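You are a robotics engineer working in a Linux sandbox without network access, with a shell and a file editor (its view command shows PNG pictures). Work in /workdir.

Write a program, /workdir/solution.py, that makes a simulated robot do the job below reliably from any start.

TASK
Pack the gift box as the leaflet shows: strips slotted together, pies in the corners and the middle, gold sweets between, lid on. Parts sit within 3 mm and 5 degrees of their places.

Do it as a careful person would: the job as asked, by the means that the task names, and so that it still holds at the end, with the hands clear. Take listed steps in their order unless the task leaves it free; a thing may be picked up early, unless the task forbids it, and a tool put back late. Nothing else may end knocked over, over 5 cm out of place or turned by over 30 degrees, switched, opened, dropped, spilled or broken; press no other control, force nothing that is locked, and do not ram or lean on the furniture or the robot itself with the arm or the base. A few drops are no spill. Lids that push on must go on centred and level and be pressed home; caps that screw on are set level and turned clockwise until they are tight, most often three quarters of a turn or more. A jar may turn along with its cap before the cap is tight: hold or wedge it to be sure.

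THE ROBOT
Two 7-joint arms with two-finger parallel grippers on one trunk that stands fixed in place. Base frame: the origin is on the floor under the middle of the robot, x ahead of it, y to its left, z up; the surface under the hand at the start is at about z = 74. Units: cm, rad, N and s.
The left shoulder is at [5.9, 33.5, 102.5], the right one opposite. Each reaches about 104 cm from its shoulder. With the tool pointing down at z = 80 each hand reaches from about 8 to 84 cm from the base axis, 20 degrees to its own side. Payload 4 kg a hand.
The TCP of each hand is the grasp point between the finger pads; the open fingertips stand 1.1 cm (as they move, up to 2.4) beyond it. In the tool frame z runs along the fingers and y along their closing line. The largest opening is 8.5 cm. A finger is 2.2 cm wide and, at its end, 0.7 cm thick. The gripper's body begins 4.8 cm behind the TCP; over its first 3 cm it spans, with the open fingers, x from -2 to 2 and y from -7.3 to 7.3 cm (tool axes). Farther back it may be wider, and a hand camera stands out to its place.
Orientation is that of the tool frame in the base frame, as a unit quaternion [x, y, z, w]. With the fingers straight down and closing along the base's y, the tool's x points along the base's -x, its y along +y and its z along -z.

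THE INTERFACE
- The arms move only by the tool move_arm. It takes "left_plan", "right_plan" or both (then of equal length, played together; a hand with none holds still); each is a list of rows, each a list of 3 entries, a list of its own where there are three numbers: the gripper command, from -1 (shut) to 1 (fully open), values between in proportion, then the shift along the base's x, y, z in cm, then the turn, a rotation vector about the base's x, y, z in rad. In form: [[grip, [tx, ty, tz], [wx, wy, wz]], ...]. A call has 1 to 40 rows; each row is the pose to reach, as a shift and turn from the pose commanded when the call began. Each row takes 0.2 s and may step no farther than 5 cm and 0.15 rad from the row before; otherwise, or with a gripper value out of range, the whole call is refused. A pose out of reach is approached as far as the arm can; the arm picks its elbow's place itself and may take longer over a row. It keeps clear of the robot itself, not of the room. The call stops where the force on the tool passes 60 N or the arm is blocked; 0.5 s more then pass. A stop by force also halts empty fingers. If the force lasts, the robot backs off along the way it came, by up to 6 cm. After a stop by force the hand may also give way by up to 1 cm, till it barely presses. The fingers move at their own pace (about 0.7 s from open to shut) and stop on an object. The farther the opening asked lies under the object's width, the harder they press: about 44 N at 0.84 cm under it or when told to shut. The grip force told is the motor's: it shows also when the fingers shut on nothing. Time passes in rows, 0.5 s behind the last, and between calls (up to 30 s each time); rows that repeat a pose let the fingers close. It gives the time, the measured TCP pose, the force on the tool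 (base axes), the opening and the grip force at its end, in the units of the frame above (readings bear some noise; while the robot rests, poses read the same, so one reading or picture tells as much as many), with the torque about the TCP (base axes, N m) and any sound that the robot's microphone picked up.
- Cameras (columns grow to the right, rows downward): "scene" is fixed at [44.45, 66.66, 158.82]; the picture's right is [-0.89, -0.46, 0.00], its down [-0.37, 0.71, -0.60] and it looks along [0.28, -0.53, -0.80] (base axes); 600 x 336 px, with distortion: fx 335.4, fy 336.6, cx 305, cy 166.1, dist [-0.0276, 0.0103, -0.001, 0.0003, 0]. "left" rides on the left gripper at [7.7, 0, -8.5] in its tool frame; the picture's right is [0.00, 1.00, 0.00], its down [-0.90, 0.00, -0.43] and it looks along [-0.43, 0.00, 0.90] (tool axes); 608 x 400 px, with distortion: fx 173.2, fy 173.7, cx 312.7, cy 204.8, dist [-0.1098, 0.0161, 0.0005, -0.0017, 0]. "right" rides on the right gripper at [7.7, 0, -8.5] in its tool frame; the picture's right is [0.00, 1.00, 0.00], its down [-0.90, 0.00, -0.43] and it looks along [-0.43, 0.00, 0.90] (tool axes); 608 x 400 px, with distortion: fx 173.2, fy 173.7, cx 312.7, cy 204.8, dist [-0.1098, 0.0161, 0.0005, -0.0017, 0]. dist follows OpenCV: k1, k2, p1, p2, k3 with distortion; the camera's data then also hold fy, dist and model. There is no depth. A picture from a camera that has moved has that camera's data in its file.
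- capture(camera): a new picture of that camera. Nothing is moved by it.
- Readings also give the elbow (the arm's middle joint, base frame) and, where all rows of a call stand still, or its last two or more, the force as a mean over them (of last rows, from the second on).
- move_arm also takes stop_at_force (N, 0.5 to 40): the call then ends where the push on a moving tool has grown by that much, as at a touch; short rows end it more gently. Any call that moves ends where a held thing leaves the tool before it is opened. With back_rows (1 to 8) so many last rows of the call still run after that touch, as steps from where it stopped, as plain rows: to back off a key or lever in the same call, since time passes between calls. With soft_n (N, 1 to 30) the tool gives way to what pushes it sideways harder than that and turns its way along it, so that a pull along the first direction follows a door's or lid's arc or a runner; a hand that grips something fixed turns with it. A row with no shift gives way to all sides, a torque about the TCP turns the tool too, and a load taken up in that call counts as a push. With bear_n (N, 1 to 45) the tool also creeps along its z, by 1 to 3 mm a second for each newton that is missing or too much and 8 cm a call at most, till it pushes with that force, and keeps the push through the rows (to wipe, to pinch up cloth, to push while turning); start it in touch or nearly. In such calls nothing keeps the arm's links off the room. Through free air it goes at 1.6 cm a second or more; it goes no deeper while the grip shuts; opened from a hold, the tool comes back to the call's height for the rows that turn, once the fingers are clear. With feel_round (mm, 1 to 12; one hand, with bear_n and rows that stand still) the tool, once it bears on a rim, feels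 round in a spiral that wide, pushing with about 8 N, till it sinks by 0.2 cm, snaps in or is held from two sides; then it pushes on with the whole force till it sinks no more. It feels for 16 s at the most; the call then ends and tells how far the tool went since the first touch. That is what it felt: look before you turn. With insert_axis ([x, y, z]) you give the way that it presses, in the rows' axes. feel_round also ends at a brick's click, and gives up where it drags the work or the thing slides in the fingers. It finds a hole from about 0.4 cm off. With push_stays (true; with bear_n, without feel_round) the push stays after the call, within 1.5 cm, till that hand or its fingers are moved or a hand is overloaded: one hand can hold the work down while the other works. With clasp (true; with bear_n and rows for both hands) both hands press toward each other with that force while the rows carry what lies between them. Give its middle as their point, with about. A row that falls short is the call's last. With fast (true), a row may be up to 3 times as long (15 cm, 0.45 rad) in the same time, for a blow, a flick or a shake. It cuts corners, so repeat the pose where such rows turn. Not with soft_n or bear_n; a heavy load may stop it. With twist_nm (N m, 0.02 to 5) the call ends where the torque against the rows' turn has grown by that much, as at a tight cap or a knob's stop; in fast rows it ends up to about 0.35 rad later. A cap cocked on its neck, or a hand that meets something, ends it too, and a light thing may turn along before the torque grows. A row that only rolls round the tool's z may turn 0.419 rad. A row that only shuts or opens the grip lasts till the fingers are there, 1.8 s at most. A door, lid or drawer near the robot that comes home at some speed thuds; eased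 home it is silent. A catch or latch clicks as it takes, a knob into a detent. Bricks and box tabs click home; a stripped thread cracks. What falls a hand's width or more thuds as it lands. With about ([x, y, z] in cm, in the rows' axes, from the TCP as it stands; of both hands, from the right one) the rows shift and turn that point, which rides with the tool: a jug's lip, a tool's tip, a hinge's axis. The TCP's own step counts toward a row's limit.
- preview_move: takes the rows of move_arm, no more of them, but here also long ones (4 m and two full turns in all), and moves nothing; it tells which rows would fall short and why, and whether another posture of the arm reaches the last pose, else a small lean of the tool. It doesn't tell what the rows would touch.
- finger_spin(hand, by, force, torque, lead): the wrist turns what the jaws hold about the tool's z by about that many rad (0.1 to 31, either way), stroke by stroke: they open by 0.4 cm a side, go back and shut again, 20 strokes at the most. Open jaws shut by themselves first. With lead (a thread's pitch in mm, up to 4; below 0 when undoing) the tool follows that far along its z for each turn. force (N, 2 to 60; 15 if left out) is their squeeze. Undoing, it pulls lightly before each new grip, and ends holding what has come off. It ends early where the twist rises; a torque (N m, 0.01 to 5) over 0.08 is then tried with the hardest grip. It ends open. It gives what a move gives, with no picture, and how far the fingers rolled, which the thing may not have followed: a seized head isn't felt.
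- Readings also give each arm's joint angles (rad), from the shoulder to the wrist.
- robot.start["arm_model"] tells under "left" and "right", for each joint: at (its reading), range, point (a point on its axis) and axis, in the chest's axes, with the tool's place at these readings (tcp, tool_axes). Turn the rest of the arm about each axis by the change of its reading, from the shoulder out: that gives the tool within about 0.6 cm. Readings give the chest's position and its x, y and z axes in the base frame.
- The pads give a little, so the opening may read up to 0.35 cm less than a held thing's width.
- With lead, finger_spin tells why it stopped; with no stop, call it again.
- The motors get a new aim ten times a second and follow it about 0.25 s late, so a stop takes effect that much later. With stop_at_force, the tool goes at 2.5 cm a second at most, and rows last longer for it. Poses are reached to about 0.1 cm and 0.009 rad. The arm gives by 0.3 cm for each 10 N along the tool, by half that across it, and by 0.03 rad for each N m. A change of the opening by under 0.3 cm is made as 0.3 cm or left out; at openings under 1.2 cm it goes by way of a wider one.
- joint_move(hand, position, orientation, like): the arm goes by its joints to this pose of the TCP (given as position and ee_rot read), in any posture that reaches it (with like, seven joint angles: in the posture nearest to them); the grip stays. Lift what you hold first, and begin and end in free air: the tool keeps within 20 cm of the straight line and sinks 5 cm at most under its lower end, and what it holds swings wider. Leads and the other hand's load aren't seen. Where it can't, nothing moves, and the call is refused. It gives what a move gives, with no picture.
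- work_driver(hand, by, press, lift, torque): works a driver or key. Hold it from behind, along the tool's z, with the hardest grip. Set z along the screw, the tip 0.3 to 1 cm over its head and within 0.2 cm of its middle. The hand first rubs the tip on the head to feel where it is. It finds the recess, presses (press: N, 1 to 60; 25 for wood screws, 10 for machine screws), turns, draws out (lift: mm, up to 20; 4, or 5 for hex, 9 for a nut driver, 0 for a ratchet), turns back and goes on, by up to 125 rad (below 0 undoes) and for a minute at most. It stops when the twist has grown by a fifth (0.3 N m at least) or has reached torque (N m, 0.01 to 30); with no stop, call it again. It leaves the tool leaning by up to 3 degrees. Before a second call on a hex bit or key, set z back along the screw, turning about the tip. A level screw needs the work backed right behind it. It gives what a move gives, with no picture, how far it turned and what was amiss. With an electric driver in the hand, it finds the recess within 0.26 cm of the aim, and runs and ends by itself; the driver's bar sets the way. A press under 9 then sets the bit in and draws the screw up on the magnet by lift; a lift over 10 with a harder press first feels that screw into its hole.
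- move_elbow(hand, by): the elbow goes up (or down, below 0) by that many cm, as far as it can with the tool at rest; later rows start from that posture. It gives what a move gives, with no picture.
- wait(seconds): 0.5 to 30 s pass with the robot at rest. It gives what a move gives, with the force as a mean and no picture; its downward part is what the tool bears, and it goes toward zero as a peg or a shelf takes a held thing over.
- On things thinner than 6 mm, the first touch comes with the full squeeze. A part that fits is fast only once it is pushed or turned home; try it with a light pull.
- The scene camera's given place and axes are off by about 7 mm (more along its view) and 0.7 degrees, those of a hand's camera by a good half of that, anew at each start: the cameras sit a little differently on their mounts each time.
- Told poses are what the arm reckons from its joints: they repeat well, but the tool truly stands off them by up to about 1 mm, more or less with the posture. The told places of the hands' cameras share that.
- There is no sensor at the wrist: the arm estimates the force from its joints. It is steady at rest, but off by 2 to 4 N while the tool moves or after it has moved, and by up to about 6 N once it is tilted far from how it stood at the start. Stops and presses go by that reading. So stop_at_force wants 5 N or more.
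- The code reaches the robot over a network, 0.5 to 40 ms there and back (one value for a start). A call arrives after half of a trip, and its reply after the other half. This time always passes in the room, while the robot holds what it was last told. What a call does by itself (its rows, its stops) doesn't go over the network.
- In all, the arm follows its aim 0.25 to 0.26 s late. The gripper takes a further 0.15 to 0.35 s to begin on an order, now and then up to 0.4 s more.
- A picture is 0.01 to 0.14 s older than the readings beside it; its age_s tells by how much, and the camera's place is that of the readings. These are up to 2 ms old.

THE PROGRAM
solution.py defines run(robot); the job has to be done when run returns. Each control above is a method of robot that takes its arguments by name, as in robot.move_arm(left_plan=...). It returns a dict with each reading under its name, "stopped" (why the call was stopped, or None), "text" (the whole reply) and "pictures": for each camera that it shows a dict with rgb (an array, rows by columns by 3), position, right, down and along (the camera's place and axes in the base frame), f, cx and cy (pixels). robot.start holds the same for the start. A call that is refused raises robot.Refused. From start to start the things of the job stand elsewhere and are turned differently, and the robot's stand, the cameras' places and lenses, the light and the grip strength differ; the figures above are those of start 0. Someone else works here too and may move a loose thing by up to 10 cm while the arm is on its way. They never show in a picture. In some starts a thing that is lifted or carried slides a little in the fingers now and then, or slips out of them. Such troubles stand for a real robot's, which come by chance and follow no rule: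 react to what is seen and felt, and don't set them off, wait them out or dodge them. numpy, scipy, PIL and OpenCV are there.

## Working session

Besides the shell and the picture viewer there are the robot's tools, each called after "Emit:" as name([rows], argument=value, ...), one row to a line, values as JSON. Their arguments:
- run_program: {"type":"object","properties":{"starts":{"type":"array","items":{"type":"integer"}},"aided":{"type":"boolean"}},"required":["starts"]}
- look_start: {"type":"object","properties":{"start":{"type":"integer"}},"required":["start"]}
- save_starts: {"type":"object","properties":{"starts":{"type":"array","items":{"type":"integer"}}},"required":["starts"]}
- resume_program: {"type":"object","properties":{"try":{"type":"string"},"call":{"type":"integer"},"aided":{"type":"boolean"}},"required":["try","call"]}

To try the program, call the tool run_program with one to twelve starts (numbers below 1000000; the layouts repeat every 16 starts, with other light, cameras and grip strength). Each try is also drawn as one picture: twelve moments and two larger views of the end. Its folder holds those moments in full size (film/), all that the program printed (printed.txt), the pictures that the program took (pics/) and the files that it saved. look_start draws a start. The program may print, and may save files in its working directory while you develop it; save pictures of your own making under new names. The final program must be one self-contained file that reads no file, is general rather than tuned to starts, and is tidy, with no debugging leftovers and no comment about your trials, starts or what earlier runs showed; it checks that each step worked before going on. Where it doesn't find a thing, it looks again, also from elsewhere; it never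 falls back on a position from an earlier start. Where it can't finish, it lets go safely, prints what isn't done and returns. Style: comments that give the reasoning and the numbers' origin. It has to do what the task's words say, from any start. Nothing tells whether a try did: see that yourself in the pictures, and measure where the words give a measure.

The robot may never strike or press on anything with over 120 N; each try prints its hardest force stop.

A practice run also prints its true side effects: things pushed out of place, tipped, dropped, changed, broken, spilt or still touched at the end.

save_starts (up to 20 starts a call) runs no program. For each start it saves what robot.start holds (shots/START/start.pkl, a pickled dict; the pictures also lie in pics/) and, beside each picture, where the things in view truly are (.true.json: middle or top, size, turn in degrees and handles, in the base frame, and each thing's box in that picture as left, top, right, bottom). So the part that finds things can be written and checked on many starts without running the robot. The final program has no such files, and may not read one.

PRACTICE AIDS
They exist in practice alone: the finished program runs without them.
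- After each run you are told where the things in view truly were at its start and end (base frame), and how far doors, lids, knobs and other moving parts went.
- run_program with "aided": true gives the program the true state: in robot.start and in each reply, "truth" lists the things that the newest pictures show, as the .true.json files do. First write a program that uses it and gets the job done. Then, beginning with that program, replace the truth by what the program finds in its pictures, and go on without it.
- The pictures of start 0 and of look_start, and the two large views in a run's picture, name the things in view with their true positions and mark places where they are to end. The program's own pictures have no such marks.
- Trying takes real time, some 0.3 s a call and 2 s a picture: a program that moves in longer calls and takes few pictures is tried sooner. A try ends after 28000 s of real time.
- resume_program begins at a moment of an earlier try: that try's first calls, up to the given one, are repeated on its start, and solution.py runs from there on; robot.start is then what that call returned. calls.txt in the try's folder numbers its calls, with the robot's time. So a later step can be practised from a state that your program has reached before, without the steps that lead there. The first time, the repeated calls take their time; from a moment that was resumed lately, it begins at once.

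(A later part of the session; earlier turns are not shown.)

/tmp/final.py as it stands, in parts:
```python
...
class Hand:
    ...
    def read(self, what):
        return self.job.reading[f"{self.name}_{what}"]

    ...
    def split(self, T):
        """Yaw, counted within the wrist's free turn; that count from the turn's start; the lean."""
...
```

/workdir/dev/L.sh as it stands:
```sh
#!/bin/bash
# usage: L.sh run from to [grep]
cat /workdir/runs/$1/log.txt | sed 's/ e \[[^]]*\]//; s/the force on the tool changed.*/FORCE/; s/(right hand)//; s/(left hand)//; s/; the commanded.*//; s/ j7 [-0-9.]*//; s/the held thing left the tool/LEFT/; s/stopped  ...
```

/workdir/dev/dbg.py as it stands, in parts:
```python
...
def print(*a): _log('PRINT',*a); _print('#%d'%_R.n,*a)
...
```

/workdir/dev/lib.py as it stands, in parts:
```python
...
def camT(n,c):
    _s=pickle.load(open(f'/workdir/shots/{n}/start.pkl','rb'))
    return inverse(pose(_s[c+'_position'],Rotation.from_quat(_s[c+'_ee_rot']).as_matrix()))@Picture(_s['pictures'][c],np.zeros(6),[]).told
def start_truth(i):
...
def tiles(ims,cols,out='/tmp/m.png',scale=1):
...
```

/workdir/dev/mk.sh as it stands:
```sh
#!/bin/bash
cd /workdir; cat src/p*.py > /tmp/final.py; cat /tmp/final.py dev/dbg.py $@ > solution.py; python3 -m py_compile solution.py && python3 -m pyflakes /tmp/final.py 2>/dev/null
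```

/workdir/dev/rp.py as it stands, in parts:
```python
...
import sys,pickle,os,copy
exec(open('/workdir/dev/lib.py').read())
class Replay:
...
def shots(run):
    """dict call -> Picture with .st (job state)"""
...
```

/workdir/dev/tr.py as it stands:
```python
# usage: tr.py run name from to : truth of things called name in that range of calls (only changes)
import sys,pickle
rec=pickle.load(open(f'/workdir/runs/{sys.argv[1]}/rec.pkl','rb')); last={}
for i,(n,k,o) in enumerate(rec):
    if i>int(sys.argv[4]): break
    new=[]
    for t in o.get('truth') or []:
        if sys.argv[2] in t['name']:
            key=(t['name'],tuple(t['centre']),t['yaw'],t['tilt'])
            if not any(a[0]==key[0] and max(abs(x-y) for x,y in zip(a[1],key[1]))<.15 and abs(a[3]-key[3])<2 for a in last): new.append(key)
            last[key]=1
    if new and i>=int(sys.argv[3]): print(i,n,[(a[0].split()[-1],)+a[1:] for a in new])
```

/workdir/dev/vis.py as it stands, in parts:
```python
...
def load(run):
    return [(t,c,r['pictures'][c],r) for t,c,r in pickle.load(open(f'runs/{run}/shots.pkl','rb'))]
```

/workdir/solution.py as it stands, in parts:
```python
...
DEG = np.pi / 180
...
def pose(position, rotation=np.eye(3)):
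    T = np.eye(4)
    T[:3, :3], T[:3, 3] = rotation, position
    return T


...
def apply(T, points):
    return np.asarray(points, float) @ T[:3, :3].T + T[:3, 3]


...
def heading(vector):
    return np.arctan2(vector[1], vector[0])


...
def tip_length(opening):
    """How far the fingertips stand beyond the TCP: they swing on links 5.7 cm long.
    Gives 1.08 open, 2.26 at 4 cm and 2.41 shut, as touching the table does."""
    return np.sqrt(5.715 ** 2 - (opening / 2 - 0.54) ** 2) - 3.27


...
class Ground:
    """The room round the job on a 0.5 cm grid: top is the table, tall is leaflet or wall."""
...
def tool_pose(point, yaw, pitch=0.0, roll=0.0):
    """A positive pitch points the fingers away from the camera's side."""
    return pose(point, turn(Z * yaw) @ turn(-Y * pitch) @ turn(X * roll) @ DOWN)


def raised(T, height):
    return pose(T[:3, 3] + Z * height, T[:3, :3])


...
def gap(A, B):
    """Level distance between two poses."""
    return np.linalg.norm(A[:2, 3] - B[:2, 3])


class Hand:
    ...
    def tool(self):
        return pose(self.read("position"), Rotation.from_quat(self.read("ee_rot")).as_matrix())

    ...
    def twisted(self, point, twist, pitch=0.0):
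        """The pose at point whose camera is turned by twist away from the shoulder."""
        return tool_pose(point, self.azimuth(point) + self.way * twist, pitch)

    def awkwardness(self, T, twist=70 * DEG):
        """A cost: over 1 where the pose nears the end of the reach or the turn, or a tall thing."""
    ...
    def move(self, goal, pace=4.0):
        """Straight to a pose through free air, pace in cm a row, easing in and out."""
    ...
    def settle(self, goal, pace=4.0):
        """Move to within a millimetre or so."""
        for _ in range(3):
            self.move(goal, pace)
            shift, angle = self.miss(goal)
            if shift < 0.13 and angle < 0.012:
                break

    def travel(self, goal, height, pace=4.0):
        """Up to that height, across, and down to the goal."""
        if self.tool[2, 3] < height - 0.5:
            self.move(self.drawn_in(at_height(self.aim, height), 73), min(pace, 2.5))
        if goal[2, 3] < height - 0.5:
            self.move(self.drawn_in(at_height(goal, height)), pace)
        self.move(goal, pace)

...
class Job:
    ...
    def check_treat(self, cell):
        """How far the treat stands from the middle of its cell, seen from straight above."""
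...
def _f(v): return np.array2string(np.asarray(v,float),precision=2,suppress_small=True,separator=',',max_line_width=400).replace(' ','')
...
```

```bash
cd /workdir && dev/L.sh 024_start28 244 252; dev/L.sh 024_start28 310 326; dev/L.sh 024_start18 140 168 | sed 's/ F \[[^]]*\]//'; python3 dev/tr.py 024_start18 pie 130 175
```

```text
   #244 t324 r 10 [11.31,-29.94,2.5] -> [64.92,-22.55,87.95] w8.50/8.52 g0.0 F [-0.8,1.7,0.3] 
   #246 t325 r 3 [-3.85,1.2,-5.99] -> [60.98,-21.34,82.02] w4.90/4.92 g0.1 F [0.9,0.5,1.] 
   #247 t326 r 2 [0.02,-0.,-1.49] -> [61.02,-21.37,80.44] w4.90/4.92 g0.0 F [0.8,1.,2.4] 
  FIT pick_treat sweet n53 s0.88 [61.09,-21.34,74.78] step [0.03,0.01,,0.,0.24] E [0.01,0.04,0.02] tilt 0 
   #249 t327 r 1 [0.04,0.01,-0.79] -> [61.08,-21.36,79.69] w4.90/4.92 g0.1 F [-0.9,1.5,0.2] 
   #250 t329 r 6 [-0.,-0.,-2.2] -> [61.11,-21.39,78.3] w4.90/4.92 g0.1 F [-1.1,1.,-0.1] @ 6 : FORCE
PRINT a sweet: the fingers met something beside the sweet
   #251 t330 r 1 [0.,0.,0.] -> [61.11,-21.39,78.29] w5.32/5.31 g0.2 F [-1.1,0.9,-0.1] 
   #252 t331 r 4 [0.,0.,5.18] -> [61.07,-21.36,83.46] w5.32/5.31 g0.1 F [-0.1,1.5,-0.1] 
>> pick_treat #252
  INHAND foil wrapped sweet [0.1,-0.02,1.34] tilt 0 turn 87.0
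  FIT held_treat sweet n34 s0.57 [69.24,-15.21,74.78] step [-0.05,-0.02,,0.,0.25] E [-0.04,0.01,0.02] tilt 0 
>> place_treat #313
   #314 t401 r 4 [0.,0.,5.98] -> [69.31,-15.21,83.48] w3.31/3.48 g4.5 F [0.4,1.2,2.6] 
   #315 t404 r 11 [-19.09,20.25,0.] -> [50.2,5.06,83.52] w3.31/3.48 g3.9 F [1.7,2.2,2.1] 
   #316 t405 r 2 [0.,-0.,-2.15] -> [50.17,5.04,81.27] w3.31/3.48 g4.3 F [-2.,1.,2.2] 
  INHAND foil wrapped sweet [0.06,0.04,1.37] tilt 0 turn 14.0
  FIT held_treat sweet n43 s0.72 [50.14,5.12,78.61] step [-0.08,-0.02,,0.,0.13] E [0.06,-0.02,-0.01] tilt 0 
   #318 t406 r 1 [-0.02,0.01,0.02] -> [50.18,5.04,81.32] w3.31/3.48 g4.0 F [-2.,1.,2.2] 
   #319 t407 r 5 [-0.,-0.,-1.77] -> [50.22,5.07,80.3] w3.31/3.48 g4.4 F [0.,-0.3,-0.3] @ 5 : FORCE
PRINT a sweet: the sweet met something over its cell
   #320 t409 r 3 [0.,0.,3.18] -> [50.16,5.05,83.39] w3.31/3.48 g4.2 F [0.4,1.9,1.9] 
>> place_treat #320
   #321 t410 r 1 [0.01,0.01,0.02] -> [50.15,5.01,83.39] w3.31/3.48 g4.8 F [0.3,1.6,1.3] 
   #322 t411 r 2 [0.01,0.01,-2.12] -> [50.16,5.04,81.37] w3.31/3.48 g4.0 F [-1.7,0.1,3.1] 
  INHAND foil wrapped sweet [0.06,0.04,1.37] tilt 0 turn 14.0
  FIT held_treat sweet n44 s0.73 [50.14,5.2,78.71] step [-0.15,-0.03,,0.,0.07] E [0.06,-0.1,-0.01] tilt 0 
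   #324 t412 r 1 [-0.02,0.03,-0.01] -> [50.17,5.04,81.4] w3.31/3.48 g4.0 F [-1.7,0.1,3.] 
   #325 t414 r 5 [-0.,-0.,-1.79] -> [50.22,5.16,79.6] w3.31/3.48 g4.2 F [0.7,1.3,1.6] 
   #326 t415 r 1 [-0.,0.01,-0.5] -> [50.11,5.13,79.08] w3.31/3.48 g4.5 F [-0.2,2.7,0.5] 
   #141 t206 r 3 [-3.95,2.51,-6.02] -> [56.5,-32.56,82.01] w4.90/4.92 g0.0 
   #142 t207 r 1 [0.,0.01,-0.83] -> [56.5,-32.51,81.18] w4.90/4.92 g0.1 
  FIT pick_treat pie n57 s0.95 [57.06,-32.74,74.82] step [0.,-0.03,,0.,0.03] E [0.04,0.04,0.03] tilt 0 
   #144 t208 r 1 [-0.01,-0.03,-0.8] -> [56.45,-32.54,80.38] w4.90/4.92 g0.1 
   #145 t210 r 6 [-0.,-0.,-2.2] -> [56.46,-32.48,78.16] w4.90/4.92 g0.0 
   #146 t211 r 1 [0.,0.,0.] -> [56.47,-32.48,78.19] w3.74/3.75 g0.7 
   #150 t215 r 1 [0.,0.,0.] -> [56.46,-32.48,78.18] w4.20/4.25 g0.0 
   #151 t216 r 1 [0.,0.,0.] -> [56.46,-32.49,78.25] w3.70/3.52 g18.4 
   #155 t220 r 1 [0.,0.,0.] -> [56.49,-32.49,78.15] w4.20/4.25 g0.0 
   #156 t221 r 1 [0.,0.,0.] -> [56.49,-32.49,78.16] w3.66/3.65 g0.2 
   #160 t225 r 1 [0.,0.,0.] -> [56.49,-32.49,78.16] w4.20/4.25 g0.0 
   #161 t226 r 1 [0.,0.,0.] -> [56.47,-32.48,78.22] w3.62/3.40 g20.2 
   #165 t230 r 1 [0.,0.,0.] -> [56.53,-32.54,78.14] w4.20/4.15 g0.1 
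PRINT a pie: the fingers missed the pie
   #166 t232 r 1 [0.,0.,0.] -> [56.53,-32.54,78.14] w4.55/4.55 g0.0 
   #167 t233 r 4 [0.,0.,5.34] -> [56.46,-32.51,83.55] w4.55/4.55 g0.0 
>> pick_treat #167
   #168 t234 r 2 [0.,0.,1.99] -> [56.43,-32.53,85.5] w8.50/8.53 g0.1 
```

```bash
cd /workdir && cat > dev/slides.py <<'EOF'
import sys,pickle,glob,numpy as np
from scipy.spatial.transform import Rotation as R
for run in sys.argv[1:]:
    rec=pickle.load(open(f'{run}/rec.pkl','rb')); ev=[]; n=0
    for h in ('left','right'):
        cur=None
        for i,(nm,k,o) in enumerate(rec):
            if nm!='move_arm' or h+'_plan' not in k: continue
            p=np.array(o[h+'_position']); M=R.from_quat(o[h+'_ee_rot']).as_matrix(); ask=(k[h+'_plan'][-1][0]+1)*4.25
            T=[t for t in o.get('truth') or [] if 'centre' in t and any(w in t['name'] for w in('card','pie','sweet','lid'))]
            if cur and (ask>cur['ask']+.1): cur=None
            if not T: continue
            t=min(T,key=lambda t:np.linalg.norm(t['centre']-p-2*M[:,2])); q=(t['centre']-p)@M
            if cur is None:
                if ask<3.79 and ask not in(2.2,1.6) and abs(ask-2.2)>.01 and abs(ask-1.6)>.01 and np.linalg.norm(q-[0,0,2])<1.6 and len(k[h+'_plan'])==1: cur=dict(ask=ask,q=q,t=o['time'],name=t['name'].split()[-1],tilt=t['tilt'],p=p,gone=False); n+=1
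            elif not cur['gone']:
                if o['stopped'] and 'left the' in o['stopped']:
                    ev.append('%s#%d LEFT +%.1fs w%.2f g%.1f at %s'%(cur['name'],i,o['time']-cur['t'],o[h+'_grip_width'],o[h+'_grasp_force'],np.round(p-cur['p'],0))); 
                    if o[h+'_grasp_force']<.3 or o[h+'_grip_width']<.1: cur['gone']=True
                elif cur['name'] in t['name'] and np.linalg.norm(q-cur['q'])<3 and (np.linalg.norm(q-cur['q'])>.22 or abs(t['tilt']-cur['tilt'])>1):
                    ev.append('%s#%d slide +%.1fs %s tilt %d'%(cur['name'],i,o['time']-cur['t'],np.round(q-cur['q'],2),t['tilt'])); cur['q']=q; cur['tilt']=t['tilt']
    print(run[5:],n,'carries:'); [print('    ',e) for e in ev]
EOF
python3 dev/slides.py runs/014_start3 runs/015_start* runs/022_start5 runs/023_* runs/024_*
```

```text
014_start3 7 carries:
     pie#169 slide +10.0s [ 0.05 -0.2  -1.15] tilt 10
     pie#186 slide +6.2s [-0.03 -0.23 -0.16] tilt 3
     pie#188 slide +8.8s [-0.15  0.01 -1.45] tilt 10
     pie#203 LEFT +1.2s w3.35 g0.0 at [-0.  0.  4.]
015_start3 10 carries:
     pie#120 LEFT +1.4s w3.40 g0.0 at [ 0. -0.  5.]
     pie#134 slide +5.3s [ 0.04 -0.22 -0.03] tilt 0
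     pie#239 slide +37.6s [ 0.02 -0.03 -0.72] tilt 5
     pie#253 slide +6.4s [-0.03  0.21 -1.  ] tilt 2
     pie#255 slide +8.4s [-0.69 -0.13  1.75] tilt 12
015_start5 14 carries:
     strip#103 slide +5.6s [0.01 0.05 0.23] tilt 180
     pie#209 slide +4.2s [-0.04  0.05  0.17] tilt 4
     sweet#228 LEFT +1.0s w2.92 g0.1 at [ 0. -0.  4.]
     sweet#241 LEFT +0.9s w2.83 g0.0 at [-0. -0.  4.]
     sweet#254 LEFT +0.9s w2.83 g0.0 at [-0. -0.  4.]
     sweet#267 LEFT +0.9s w2.92 g0.1 at [-0. -0.  3.]
022_start5 9 carries:
     pie#224 LEFT +10.7s w3.81 g1.2 at [-14.  14.   2.]
     pie#225 slide +11.8s [-0.03  0.02 -0.53] tilt 3
     pie#230 slide +16.4s [-0.02  0.01 -0.33] tilt 4
     pie#231 slide +17.2s [-0.   -0.1   2.19] tilt 0
023_start5 15 carries:
     sweet#285 slide +8.5s [-0.07  0.01 -0.49] tilt 0
023_start7 13 carries:
     strip#105 slide +11.1s [ 0.02 -0.05  0.01] tilt 180
024_start17 15 carries:
     sweet#282 LEFT +4.3s w3.28 g0.1 at [-0. -0.  6.]
024_start18 22 carries:
     strip#98 LEFT +2.3s w0.00 g25.6 at [0. 0. 5.]
     sweet#360 LEFT +4.5s w3.33 g0.2 at [0. 0. 6.]
024_start20 17 carries:
     sweet#257 LEFT +6.6s w3.28 g0.0 at [-4. 16.  6.]
024_start22 2 carries:
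     strip#70 slide +4.8s [0.08 0.12 0.31] tilt 0
     strip#170 LEFT +162.1s w0.00 g25.2 at [ -9. -24.   1.]
024_start24 4 carries:
     strip#59 LEFT +8.4s w0.00 g30.6 at [ 10. -25.   3.]
     strip#86 slide +17.2s [-0.09 -0.03  0.25] tilt 0
024_start25 7 carries:
     pie#178 LEFT +3.6s w3.67 g0.3 at [-0.  0.  1.]
024_start26 17 carries:
     strip#74 slide +5.6s [-0.01  0.02  0.22] tilt 0
     strip#89 slide +6.7s [-0.04  0.12  0.22] tilt 180
     lid#398 slide +21.0s [-0.12  0.02  0.26] tilt 0
     pie#186 slide +8.1s [-0.04  0.    0.28] tilt 4
     pie#216 slide +10.5s [0.07 0.12 0.15] tilt 2
     pie#217 slide +11.4s [-0.01 -0.02  0.03] tilt 4
     pie#241 slide +7.4s [ 0.05 -0.08  0.26] tilt 3
     sweet#288 LEFT +4.5s w3.20 g0.1 at [ 0. -0.  6.]
024_start28 15 carries:
```

```bash
cd /workdir && cat > dev/pinch.py <<'EOF'
import sys,pickle,numpy as np
for run in sys.argv[1:]:
    rec=pickle.load(open(f'{run}/rec.pkl','rb')); out=[]
    for i,(nm,k,o) in enumerate(rec[:-3]):
        if nm=='move_arm' and 'right_plan' in k and rec[i+1][0]=='wait' and rec[i+3][0]=='wait':
            ask=(k['right_plan'][-1][0]+1)*4.25
            if 3.5<ask<3.85: out.append('%.2f:%s'%(ask,'/'.join('%.1f'%rec[j][2]['right_grasp_force'] for j in range(i,i+4)))+'@%.2f'%rec[i+3][2]['right_grip_width'])
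    print(run[5:],' '.join(out))
EOF
python3 dev/pinch.py runs/023_* runs/024_*; dev/L.sh 024_start26 366 385;  cat > /tmp/t.py <<'EOF'
exec(open('/workdir/dev/rp.py').read())
S=shots('024_start26')
ks=[k for k in S if 366<k<384 and S[k].camera=='right']
tiles([cv2.putText(S[k].rgb[::-1,::-1].copy().astype(np.uint8),str(k),(5,20),0,.7,(255,255,0),2) for k in ks[:2]],2,scale=1)
EOF
python3 /tmp/t.py
```

```text
023_start5 3.70:17.2/0.3/0.6/0.0@3.75 3.66:1.3/1.0/1.3/0.8@3.73 3.70:2.6/1.8/1.5/1.8@3.59 3.70:1.6/1.0/1.5/1.4@3.67 3.70:0.9/0.5/0.6/0.7@3.75 3.70:16.3/0.2/0.6/0.1@3.73 3.66:0.3/1.1/0.9/0.8@3.67
023_start7 3.73:0.7/0.3/0.1/0.6@3.76 3.69:1.3/1.3/0.9/1.3@3.72 3.73:0.6/0.9/0.4/0.9@3.76 3.73:1.1/0.7/0.4/0.9@3.76 3.73:1.6/0.6/0.9/0.8@3.76 3.73:1.3/1.0/1.1/1.1@3.76
024_start17 3.75:9.2/2.7/2.1/1.9@3.52 3.75:1.0/1.0/0.6/0.7@3.76 3.75:2.1/1.1/2.1/1.3@3.63 3.75:0.6/0.3/0.9/1.5@3.76 3.75:0.9/0.8/0.6/0.9@3.76
024_start18 3.74:0.7/0.2/0.8/0.4@3.75 3.70:18.4/0.1/0.6/0.8@3.75 3.66:0.2/0.3/0.5/0.3@3.67 3.62:20.2/0.1/0.4/1.0@3.67 3.74:0.1/0.1/0.1/0.0@3.73 3.70:0.0/0.1/0.2/0.1@3.73 3.66:0.3/0.9/0.9/0.2@3.65 3.74:0.7/0.2/0.7/1.0@3.75 3.74:0.1/0.5/1.0/0.2@3.75 3.74:0.5/0.9/0.6/0.5@3.80 3.74:0.8/0.8/0.6/0.8@3.75
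024_start20 3.76:1.1/0.9/0.9/0.7@3.77 3.76:0.7/1.2/1.2/1.1@3.77 3.76:0.4/0.7/0.1/0.8@3.80 3.76:1.5/0.3/0.8/0.2@3.77 3.72:8.0/2.6/2.9/2.8@3.51 3.76:0.7/0.6/0.2/0.0@3.85 3.72:0.8/1.3/0.8/0.9@3.77
024_start22 
024_start24 
024_start25 3.68:1.0/1.2/1.7/1.9@3.64 3.68:0.1/0.5/0.2/0.6@3.75 3.64:7.7/3.1/0.7/0.6@3.67 3.68:0.0/1.3/0.9/0.6@3.67 3.68:0.2/0.9/0.3/0.9@3.67
024_start26 3.67:2.1/1.3/1.3/0.7@3.64 3.67:1.7/1.3/1.5/1.2@3.68 3.67:2.1/0.9/0.7/0.7@3.64 3.67:1.3/1.1/0.3/0.0@3.68 3.63:1.8/1.5/1.4/1.3@3.64 3.67:1.5/1.1/1.0/1.0@3.68
024_start28 3.76:0.9/0.4/0.3/0.7@3.75 3.72:0.6/0.4/0.6/1.0@3.75 3.76:0.4/0.6/0.6/0.5@3.84 3.76:0.7/0.9/0.8/0.7@3.75 3.76:0.7/0.9/0.8/0.6@3.75 3.76:9.1/1.7/0.9/0.8@3.81
  FIT check_treat sweet n59 s0.98 [50.47,4.09,74.43] step [-0.06,,0.,0.,-0.07] E [0.03,0.01,0.07] tilt 0 
   #367 t465 r 4 [0.,0.,5.] -> [45.67,5.27,87.97] w8.50/8.52 g0.1 F [-0.6,-0.3,0.1] 
   #368 t469 r 19 [-5.63,-35.32,9.99] -> [39.94,-30.,97.89] w8.50/8.52 g0.0 F [-0.7,0.7,0.8] 
   #369 t472 l 10 [16.1,-23.37,-13.01] -> [56.12,6.72,85.] w8.50/8.52 g0.1 F [-1.8,1.8,0.1] 
  FIT close_box pie n60 s1.00 [62.92,6.65,74.43] step [0.06,0.03,,0.,-0.18] E [-0.02,-0.05,0.12] tilt 0 
  FIT close_box pie n58 s0.97 [59.98,-4.26,74.43] step [0.03,-0.,,0.,-0.19] E [0.02,0.06,0.12] tilt 0 
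  FIT close_box pie n60 s1.00 [51.74,9.52,74.43] step [-0.21,-0.07,,0.,-0.11] E [0.06,-0.02,0.12] tilt 0 
  FIT close_box pie n59 s0.98 [49.24,-1.71,74.43] step [0.27,-0.3,,0.,-0.15] E [0.06,0.01,0.12] tilt 0 
  FIT close_box pie n60 s1.00 [56.07,2.64,74.43] step [0.12,0.02,,0.,-0.11] E [0.03,0.06,0.12] tilt 0 
  FIT close_box sweet n59 s0.98 [61.44,1.18,74.43] step [0.04,-0.01,,0.,0.07] E [0.06,0.02,0.07] tilt 0 
  FIT close_box sweet n48 s0.80 [57.37,8.01,74.43] step [-0.01,-0.09,,0.,-0.09] E [0.03,0.09,0.07] tilt 0 
  FIT close_box sweet n58 s0.97 [54.57,-2.74,74.43] step [0.05,0.07,,0.,-0.05] E [0.03,0.04,0.07] tilt 0 
  FIT close_box sweet n56 s0.93 [50.52,4.07,74.43] step [0.02,-0.02,,0.,0.04] E [-0.02,0.03,0.07] tilt 0 
  FIT watch_box wooden n104 s1.00 [55.94,2.83,78.13] step [-0.06,0.17,,0.05,0.11] E [0.06,-0.13,0.07] tilt 0 
>> pick_lid #371
   #372 t477 l 17 [30.44,33.24,0.48] -> [86.55,39.83,85.49] w6.50/6.53 g0.1 F [-0.6,1.1,-0.6] 
   #373 t478 l 2 [-0.,0.02,-2.97] -> [86.57,39.87,82.43] w6.50/6.53 g0.1 F [0.3,1.2,0.3] 
  FIT pick_lid lid n209 s1.00 [87.82,39.52,74.93] step [0.82,-0.57,,-0.09,0.12] E [-0.02,-0.02,0.07] tilt 0 
   #375 t479 l 2 [0.91,-0.4,-1.99] -> [87.38,39.46,80.45] w6.50/6.53 g0.1 F [-0.6,0.9,0.3] 
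   #376 t481 l 7 [-0.,-0.,-2.49] -> [87.48,39.5,77.97] w6.50/6.53 g0.0 F [-2.,0.7,0.6] 
   #377 t483 l 1 [0.,0.,0.] -> [87.49,39.5,78.01] w0.00/2.96 g22.7 F [-0.9,1.,0.6] 
>> place_lid #377
   #378 t485 l 5 [0.,0.,6.13] -> [87.45,39.54,84.12] w0.00/2.96 g22.8 F [0.4,-0.7,-3.1] 
   #379 t487 l 9 [-23.36,0.,0.] -> [63.99,39.51,84.1] w0.00/2.96 g22.6 F [1.7,1.7,-1.5] 
   #380 t491 l 16 [-7.98,-36.55,2.5] -> [56.11,2.94,86.59] w0.00/2.96 g22.6 F [-0.5,2.1,-0.3] 
  FIT watch_box wooden n43 s0.70 [55.93,2.78,78.13] step [0.01,-0.06,,0.35,0.12] E [0.07,-0.08,0.07] tilt 0 
  FIT watch_box wooden n46 s0.21 [61.34,-10.,78.13] step [-0.49,0.09,,0.64,0.18] E [-5.34,12.7,0.07] tilt 0 
  FIT watch_box wooden n42 s0.25 [64.03,-6.97,78.13] step [0.5,0.23,,-0.07,0.04] E [-8.03,9.67,0.07] tilt 0 
PRINT the lid: the box is not to be seen
>> place_lid #381
   #382 t492 l 3 [0.,0.,-2.5] -> [56.06,2.92,84.11] w0.00/2.96 g22.9 F [-0.4,1.5,1.1] 
   #383 t493 l 1 [0.,0.,0.] -> [56.09,2.92,84.09] w0.00/2.96 g22.3 F [-0.5,1.6,1.1] 
   #384 t494 l 2 [-0.01,0.02,2.5] -> [56.09,2.99,86.59] w0.00/2.96 g23.0 F [-1.4,0.7,-1.9] 
  FIT watch_box wooden n44 s0.73 [55.98,2.84,78.13] step [0.04,0.02,,-0.17,0.1] E [0.02,-0.14,0.07] tilt 0 
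  FIT watch_box wooden n34 s0.15 [60.58,-10.93,78.13] step [0.29,0.16,,0.53,-0.04] E [-4.58,13.63,0.07] tilt 0 
  FIT watch_box wooden n40 s0.21 [63.36,-7.71,78.13] step [0.36,0.18,,0.77,-0.07] E [-7.36,10.41,0.07] tilt 0 
PRINT the lid: the box is not to be seen
>> place_lid #385
```

View /tmp/m.png

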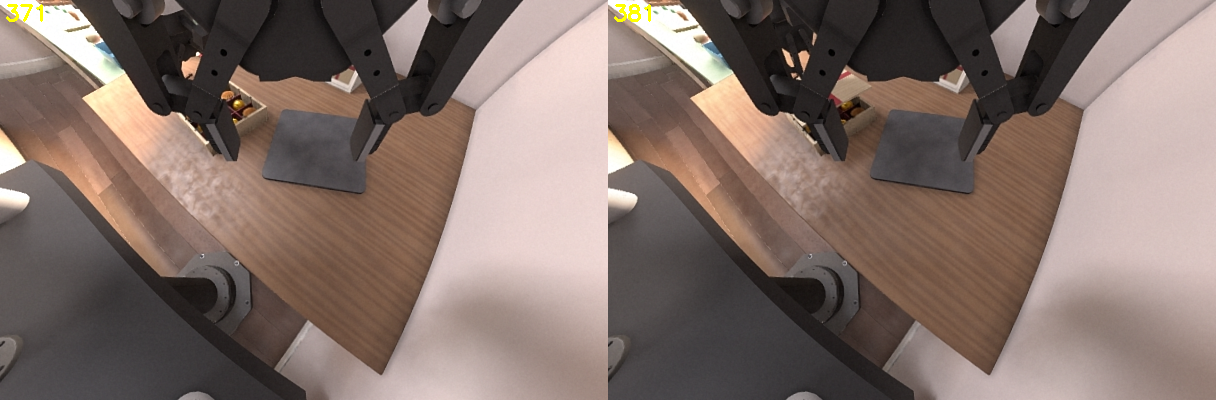

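```bash
cd /workdir && dev/L.sh 024_start26 150 366 'INHAND|held_treat|check_treat [ps]' | cut -c1-120; cat > /tmp/t.py <<'EOF'
exec(open('/workdir/dev/rp.py').read())
S=shots('024_start26')
ks=[k for k in S if 150<k<290 and S[k].st['opening']<3.8]
tiles([cv2.putText(cv2.resize(S[k].rgb[::-1,::-1][120:205,255:345].copy().astype(np.uint8),None,fx=3,fy=3,interpolation=cv2.INTER_CUBIC),str(k),(5,20),0,.7,(255,255,0),2) for k in ks[:12]],6,scale=1)
EOF
python3 /tmp/t.py
```

```text
  INHAND little pie [0.61,-0.04,1.91] tilt 0 turn 5.0
  FIT held_treat pie n35 s0.74 [53.91,-26.97,74.73] step [-0.,-0.02,,0.,-0.01] E [-0.01,-0.03,0.12] tilt 0 
  INHAND little pie [0.63,0.02,1.91] tilt 0 turn 87.0
  FIT held_treat pie n38 s0.75 [60.06,-4.18,78.63] step [0.01,-0.1,,0.,-0.13] E [-0.06,-0.12,0.12] tilt 0 
  FIT check_treat pie n60 s1.00 [59.96,-4.21,74.43] step [0.01,-0.,,0.,-0.07] E [0.04,0.01,0.12] tilt 0 
  INHAND little pie [-0.58,-0.01,1.91] tilt 0 turn 79.0
  FIT held_treat pie n30 s0.65 [56.47,-33.71,74.73] step [0.02,-0.04,,0.,0.04] E [-0.07,0.01,0.12] tilt 0 
  INHAND little pie [-0.66,0.02,2.17] tilt 4 turn -177.0
  FIT held_treat pie n24 s0.49 [51.99,9.59,78.59] step [-0.07,-0.14,,0.,-0.07] E [-0.19,0.01,-0.14] tilt 4 
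  FIT check_treat pie n60 s1.00 [51.77,9.49,74.43] step [-0.16,-0.11,,0.,-0.1] E [0.03,0.01,0.12] tilt 0 
  INHAND little pie [-0.48,-0.07,1.94] tilt 0 turn 153.0
  FIT held_treat pie n27 s0.61 [58.06,-17.61,74.73] step [-0.03,0.03,,0.,0.03] E [0.04,-0.09,0.12] tilt 0 
  INHAND little pie [-0.41,0.04,2.12] tilt 4 turn -33.0
  FIT held_treat pie n26 s0.55 [49.16,-1.17,78.61] step [-0.15,-0.1,,0.,-0.04] E [0.04,-0.13,-0.06] tilt 4 
  FIT check_treat pie n60 s1.00 [49.22,-1.69,74.43] step [0.26,-0.3,,0.,-0.18] E [0.08,-0.01,0.12] tilt 0 
  INHAND little pie [-0.01,0.01,1.95] tilt 0 turn -133.0
  FIT held_treat pie n34 s0.72 [60.54,-24.3,74.73] step [-0.04,0.04,,0.,0.] E [0.06,0.,0.12] tilt 0 
  INHAND little pie [0.09,-0.06,2.17] tilt 3 turn -51.0
  FIT held_treat pie n34 s0.69 [56.11,2.63,78.65] step [-0.2,-0.13,,0.,-0.18] E [-0.11,0.07,-0.1] tilt 3 
  FIT check_treat pie n60 s1.00 [56.08,2.67,74.43] step [0.12,0.04,,0.,-0.09] E [0.02,0.03,0.12] tilt 0 
  INHAND foil wrapped sweet [0.02,-0.03,1.36] tilt 0 turn -32.0
  FIT held_treat sweet n41 s0.68 [63.32,-31.1,74.73] step [0.11,-0.,,0.,0.] E [-0.12,-0.1,0.07] tilt 0 
  INHAND foil wrapped sweet [0.08,0.03,1.31] tilt 0 turn 101.0
  FIT held_treat sweet n36 s0.60 [61.55,1.24,78.58] step [-0.13,-0.01,,0.,-0.04] E [-0.05,-0.04,0.12] tilt 0 
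  FIT check_treat sweet n58 s0.97 [61.45,1.24,74.43] step [0.04,0.03,,0.,0.06] E [0.05,-0.04,0.07] tilt 0 
  INHAND foil wrapped sweet [0.04,-0.02,1.35] tilt 0 turn 42.0
  FIT held_treat sweet n44 s0.73 [64.76,-15.16,74.73] step [-0.1,-0.03,,0.,0.3] E [0.04,0.06,0.07] tilt 0 
  INHAND foil wrapped sweet [0.1,0.03,1.38] tilt 0 turn 116.0
  FIT held_treat sweet n33 s0.55 [67.29,-21.85,74.73] step [-0.09,-0.,,0.,0.2] E [0.01,0.05,0.07] tilt 0 
  INHAND foil wrapped sweet [0.12,-0.02,1.37] tilt 0 turn 150.0
  FIT held_treat sweet n38 s0.63 [57.43,8.05,78.62] step [-0.01,-0.03,,0.,0.18] E [-0.03,-0.05,0.08] tilt 0 
  FIT check_treat sweet n60 s1.00 [57.36,8.07,74.43] step [-0.03,-0.04,,0.,-0.1] E [0.04,0.03,0.07] tilt 0 
  INHAND foil wrapped sweet [0.04,0.04,1.44] tilt 0 turn 39.0
  FIT held_treat sweet n41 s0.68 [65.07,-15.58,74.73] step [-0.12,0.02,,0.,0.23] E [0.03,0.08,0.07] tilt 0 
  INHAND foil wrapped sweet [-0.02,0.01,1.42] tilt 1 turn 67.0
  FIT held_treat sweet n52 s0.87 [54.51,-2.88,78.61] step [-0.07,-0.01,,0.,0.15] E [-0.01,0.08,0.09] tilt 1 
  FIT check_treat sweet n55 s0.92 [54.59,-2.73,74.43] step [0.06,0.08,,0.,-0.] E [0.01,0.03,0.07] tilt 0 
  INHAND foil wrapped sweet [0.02,-0.02,1.35] tilt 0 turn -170.0
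  FIT held_treat sweet n36 s0.60 [69.93,-28.62,74.73] step [-0.,-0.05,,0.,0.22] E [-0.03,0.02,0.07] tilt 0 
  INHAND foil wrapped sweet [0.01,-0.01,1.33] tilt 0 turn -39.0
  FIT held_treat sweet n36 s0.61 [50.59,4.14,78.61] step [-0.09,-0.07,,0.,0.13] E [-0.09,-0.04,0.09] tilt 0 
  FIT check_treat sweet n59 s0.98 [50.47,4.09,74.43] step [-0.06,,0.,0.,-0.07] E [0.03,0.01,0.07] tilt 0 
```

View /tmp/m.png

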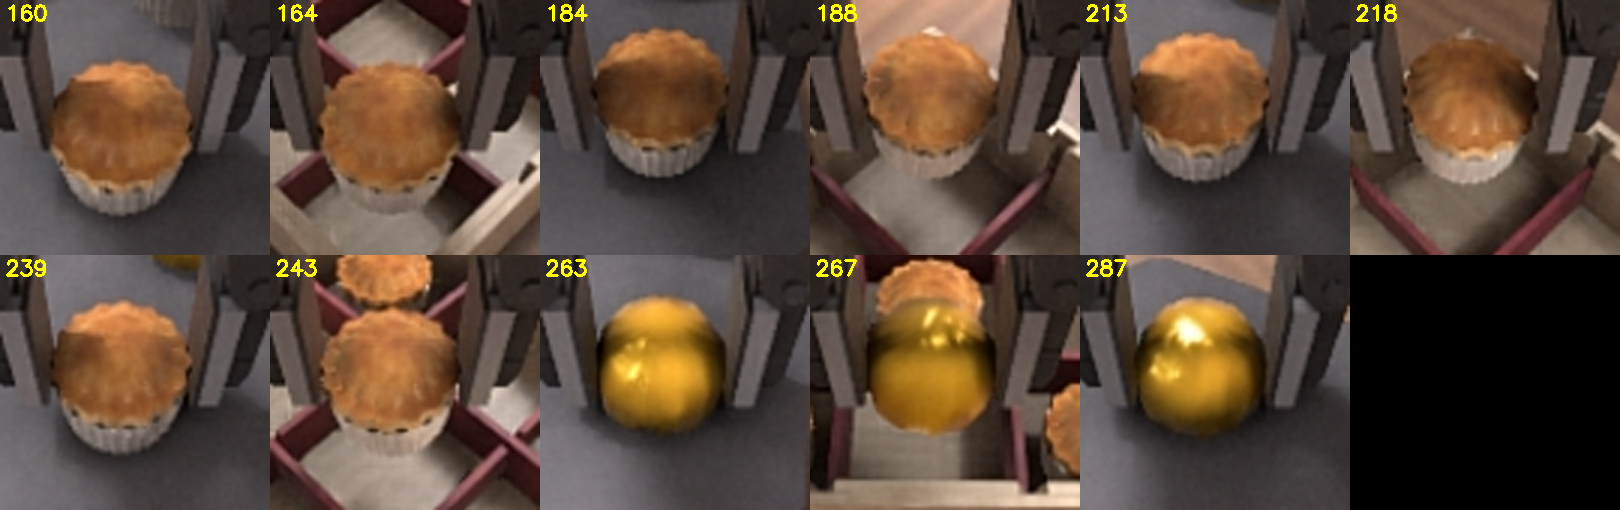

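```bash
cd /workdir && cat > dev/state.py <<'EOF'
# usage: state.py run call -> /tmp/state.py, which defines _restore(robot) giving the Job as it was after that call
import sys,zlib,base64
exec(open('/workdir/dev/rp.py').read())
run,call=sys.argv[1],int(sys.argv[2]); cache=f'/workdir/runs/{run}/state{call}.py'
if not os.path.exists(cache):
    ns={'__name__':'x'}; exec(open(f'/workdir/runs/{run}/solution.py').read(),ns); R=Replay(run); R.rec=R.rec[:call+1]; J=[]
    i0=ns['Job'].__init__
    def init(self,r): J.append(self); i0(self,r)
    ns['Job'].__init__=init; ns['_print']=lambda *a:None
    try: ns['run'](R)
    except SystemExit: pass
    j=J[0]; skip=('robot','reading','left','right','hands','ground','cells')
    st=dict(job={k:v for k,v in vars(j).items() if k not in skip and not k.startswith('_')},ground={k:v for k,v in vars(j.ground).items() if k!='points'},filled=[c.filled for c in j.cells],
            hands=[{k:v for k,v in vars(h).items() if k!='job' and not callable(v)} for h in j.hands])
    open(cache,'w').write('_ST=%r\n'%base64.b64encode(zlib.compress(pickle.dumps(st))))
open('/tmp/state.py','w').write(open(cache).read()+'''
def _restore(robot):
    import zlib,base64
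    st=_pk.loads(zlib.decompress(base64.b64decode(_ST))); j=Job(robot); vars(j).update(st['job'])
    j.ground=Ground.__new__(Ground); vars(j.ground).update(st['ground']); a=np.arange(-65,65+1e-6,.5); j.ground.points=np.stack(np.meshgrid(a+65,a,indexing='ij'),-1)
    for c,f in zip(j.cells,st['filled']): c.filled=f
    for h,d in zip(j.hands,st['hands']): vars(h).update(d); h.aim=h.tool
    return j
''')
EOF
time python3 dev/state.py 024_start26 366; wc -c /tmp/state.py; grep -n "" runs/024_start26/calls.txt | sed -n '364,369p' | cut -c1-120
cat > dev/e10.py <<'EOF'

def _exp(robot):
    job=_restore(robot); h=job.right
    def off(cell):
        return job.check_treat(cell).step[:2].copy()
    for k,press,d in ((3,.15,None),(2,.25,None),(4,.35,(.4,0)),(4,.25,None),(4,.1,(0,.4)),(4,.25,None),(8,.05,(0,.4)),(8,.15,None),(7,.25,(.4,0)),(7,.15,None),(7,.1,(0,.4)),(7,.1,None)):
        cell=job.cells[k]
        if gap(h.tool,job.box@pose(cell.middle))>5.5 or 1:
            h.asked=8.5; h.travel(h.twisted(apply(job.box,cell.middle)+8*Z,150*DEG),job.table+9)
        a=off(cell); d=-a if d is None else np.array(d)
        top=apply(job.box,cell.middle+np.r_[a,{'pie':2.7,'sweet':2.6}[cell.kind]])
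        T=tool_pose(top+Z*(tip_length(0)-press),heading(job.box[:3,0])+np.pi*(h.awkwardness(tool_pose(top,heading(job.box[:3,0])))>1))
        h.asked=0; h.move(raised(T,3)); h.settle(raised(T,.8)); f0=np.array(h.read('wrist_force')); h.move(T,.3); f1=np.array(h.read('wrist_force')); p0=h.tool[:3,3]
        h.move(pose(job.box[:3,:3]@np.r_[d,0])@T,.1); moved=(h.tool[:3,3]-p0)@job.box[:3,:3]
        h.move(raised(h.aim,3),1)
        b=off(cell)
        print(cell.kind,press,'F',_f(f1-f0),'z',round(p0[2]-T[2,3],2),'asked',_f(d),'hand',_f(moved[:2]),'moved',_f(b-a),'now',_f(b))
_run=_exp
EOF
dev/mk.sh /tmp/state.py dev/e10.py
```

```text
4208 /tmp/state.py
364:364 461.8 s move_arm
365:365 463.4 s move_arm
366:366 463.4 s capture
367:367 464.8 s move_arm
368:368 469.1 s move_arm
369:369 472.4 s move_arm
real	0m17.788s
user	0m19.747s
sys	0m0.204s
```

Emit:
resume_program(try="024_start26", call=366, aided=true)

```text
start 26: the program ran to its end; ended at 589 s after 120 calls; force stops 0; side effects: none; picture: runs/025_start26/film.png
truly, at the start (base frame, cm): wooden gift box middle [69.6, 2.3, 76.1], turned -106.0 degrees; slotted card strip middle [56.5, 24.3, 75.7], turned -85.0 degrees; slotted card strip middle [60.1, 24.6, 75.7], turned -85.0 degrees; slotted card strip middle [63.7, 24.9, 75.7], turned -85.0 degrees; slotted card strip middle [67.2, 25.2, 75.7], turned -85.0 degrees; little pie middle [51.3, -20.2, 76.2], turned -69.0 degrees; foil wrapped sweet middle [63.2, -31.1, 76.1], turned -32.0 degrees; little pie middle [53.9, -27.0, 76.2], turned 5.0 degrees; foil wrapped sweet middle [64.8, -15.1, 76.1], turned 42.0 degrees; little pie middle [56.4, -33.7, 76.2], turned 79.0 degrees; foil wrapped sweet middle [67.3, -21.8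, 76.1], turned 116.0 degrees; little pie middle [58.1, -17.7, 76.2], turned 153.0 degrees; foil wrapped sweet middle [69.9, -28.6, 76.1], turned -170.0 degrees; little pie middle [60.6, -24.4, 76.2], turned -133.0 degrees; gift box lid middle [87.8, 39.5, 75.5], turned 101.0 degrees; slate board middle [60.6, -24.4, 74.4], turned -69.0 degrees
truly, at the end (base frame, cm): wooden gift box middle [56.0, 2.7, 76.1], turned -105.0 degrees; slotted card strip middle [58.7, 2.0, 75.6], turned -105.0 degrees; slotted card strip middle [53.3, 3.4, 75.6], turned -105.0 degrees; slotted card strip middle [55.3, 0.0, 75.6], turned 165.0 degrees; slotted card strip middle [56.7, 5.4, 75.6], turned 165.0 degrees; little pie middle [62.9, 6.6, 75.9], turned 93.0 degrees; foil wrapped sweet middle [61.5, 1.2, 75.8], turned 104.0 degrees; little pie middle [60.0, -4.2, 75.9], turned 88.0 degrees; foil wrapped sweet middle [54.6, -2.8, 75.8], turned 65.0 degrees; little pie middle [51.8, 9.5, 75.9], turned -175.0 degrees; foil wrapped sweet middle [57.4, 8.1, 75.8], turned 153.0 degrees; little pie middle [49.2, -1.5, 75.9], turned -30.0 degrees; foil wrapped sweet middle [50.5, 4.2, 75.8], turned -44.0 degrees; little pie middle [56.0, 2.7, 75.9], turned -50.0 degrees; gift box lid middle [87.8, 39.5, 75.5], turned 101.0 degrees; slate board middle [60.6, -24.4, 74.4], turned -69.0 degrees
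#10 pie 0.15 F [-0.8,-0.4,0.4] z 0.0 asked [-0.25,0.27] hand [-0.29,0.35] moved [-0.05,0.14] now [0.2,-0.13]
#20 pie 0.25 F [0.4,0.1,1.] z 0.06 asked [0.21,0.12] hand [0.2,0.05] moved [0.07,0.06] now [-0.14,-0.06]
#30 pie 0.35 F [-0.1,-0.1,0.3] z 0.06 asked [0.4,0.] hand [0.37,0.04] moved [0.22,-0.03] now [0.32,0.03]
#40 pie 0.25 F [-0.4,0.8,3.] z 0.1 asked [-0.32,-0.03] hand [-0.38,-0.05] moved [-0.2,-0.02] now [0.12,0.01]
#50 pie 0.1 F [-0.1,0.,0.9] z 0.02 asked [0.,0.4] hand [0.02,0.4] moved [0.,0.17] now [0.1,0.19]
#60 pie 0.25 F [0.,1.1,2.3] z 0.1 asked [-0.09,-0.19] hand [-0.11,-0.2] moved [-0.08,-0.17] now [0.01,0.03]
#70 sweet 0.05 F [-0.7,-1.,1.1] z 0.07 asked [0.,0.4] hand [-0.01,0.38] moved [-0.,0.18] now [-0.04,0.19]
#80 sweet 0.15 F [-0.8,-0.4,2.5] z 0.15 asked [0.06,-0.22] hand [0.05,-0.14] moved [-0.01,-0.17] now [-0.07,0.05]
#90 sweet 0.25 F [-0.9,-0.6,3.6] z 0.26 asked [0.4,0.] hand [0.22,0.11] moved [0.22,0.08] now [0.27,0.2]
#100 sweet 0.15 F [0.1,-0.2,2.7] z 0.16 asked [-0.25,-0.21] hand [-0.18,-0.19] moved [-0.11,-0.11] now [0.14,0.1]
#110 sweet 0.1 F [1.1,0.1,2.7] z 0.14 asked [0.,0.4] hand [0.05,0.29] moved [0.02,0.1] now [0.16,0.2]
#120 sweet 0.1 F [0.7,-0.1,1.8] z 0.11 asked [-0.16,-0.21] hand [-0.24,-0.19] moved [-0.12,-0.14] now [0.04,0.07]
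calls 120 real 260
```

```bash
cd /workdir && ls shots | tr '\n' ' '; python3 - <<'EOF'
import pickle,cv2,numpy as np
exec(open('/workdir/dev/lib.py').read())
ims=[]
for i in (0,1,2,6,9,12,14,15):
    try: s=pickle.load(open(f'/workdir/shots/{i}/start.pkl','rb'))
    except Exception as e: print(i,e); continue
    ims.append(cv2.putText(np.ascontiguousarray(np.asarray(s['pictures']['left']['rgb'])[::-1,::-1]),str(i),(5,25),0,.9,(255,255,0),2))
tiles(ims,4,scale=.6)
EOF
```

```text
0 1 10 11 12 13 14 15 2 3 4 5 6 7 8 9 
```

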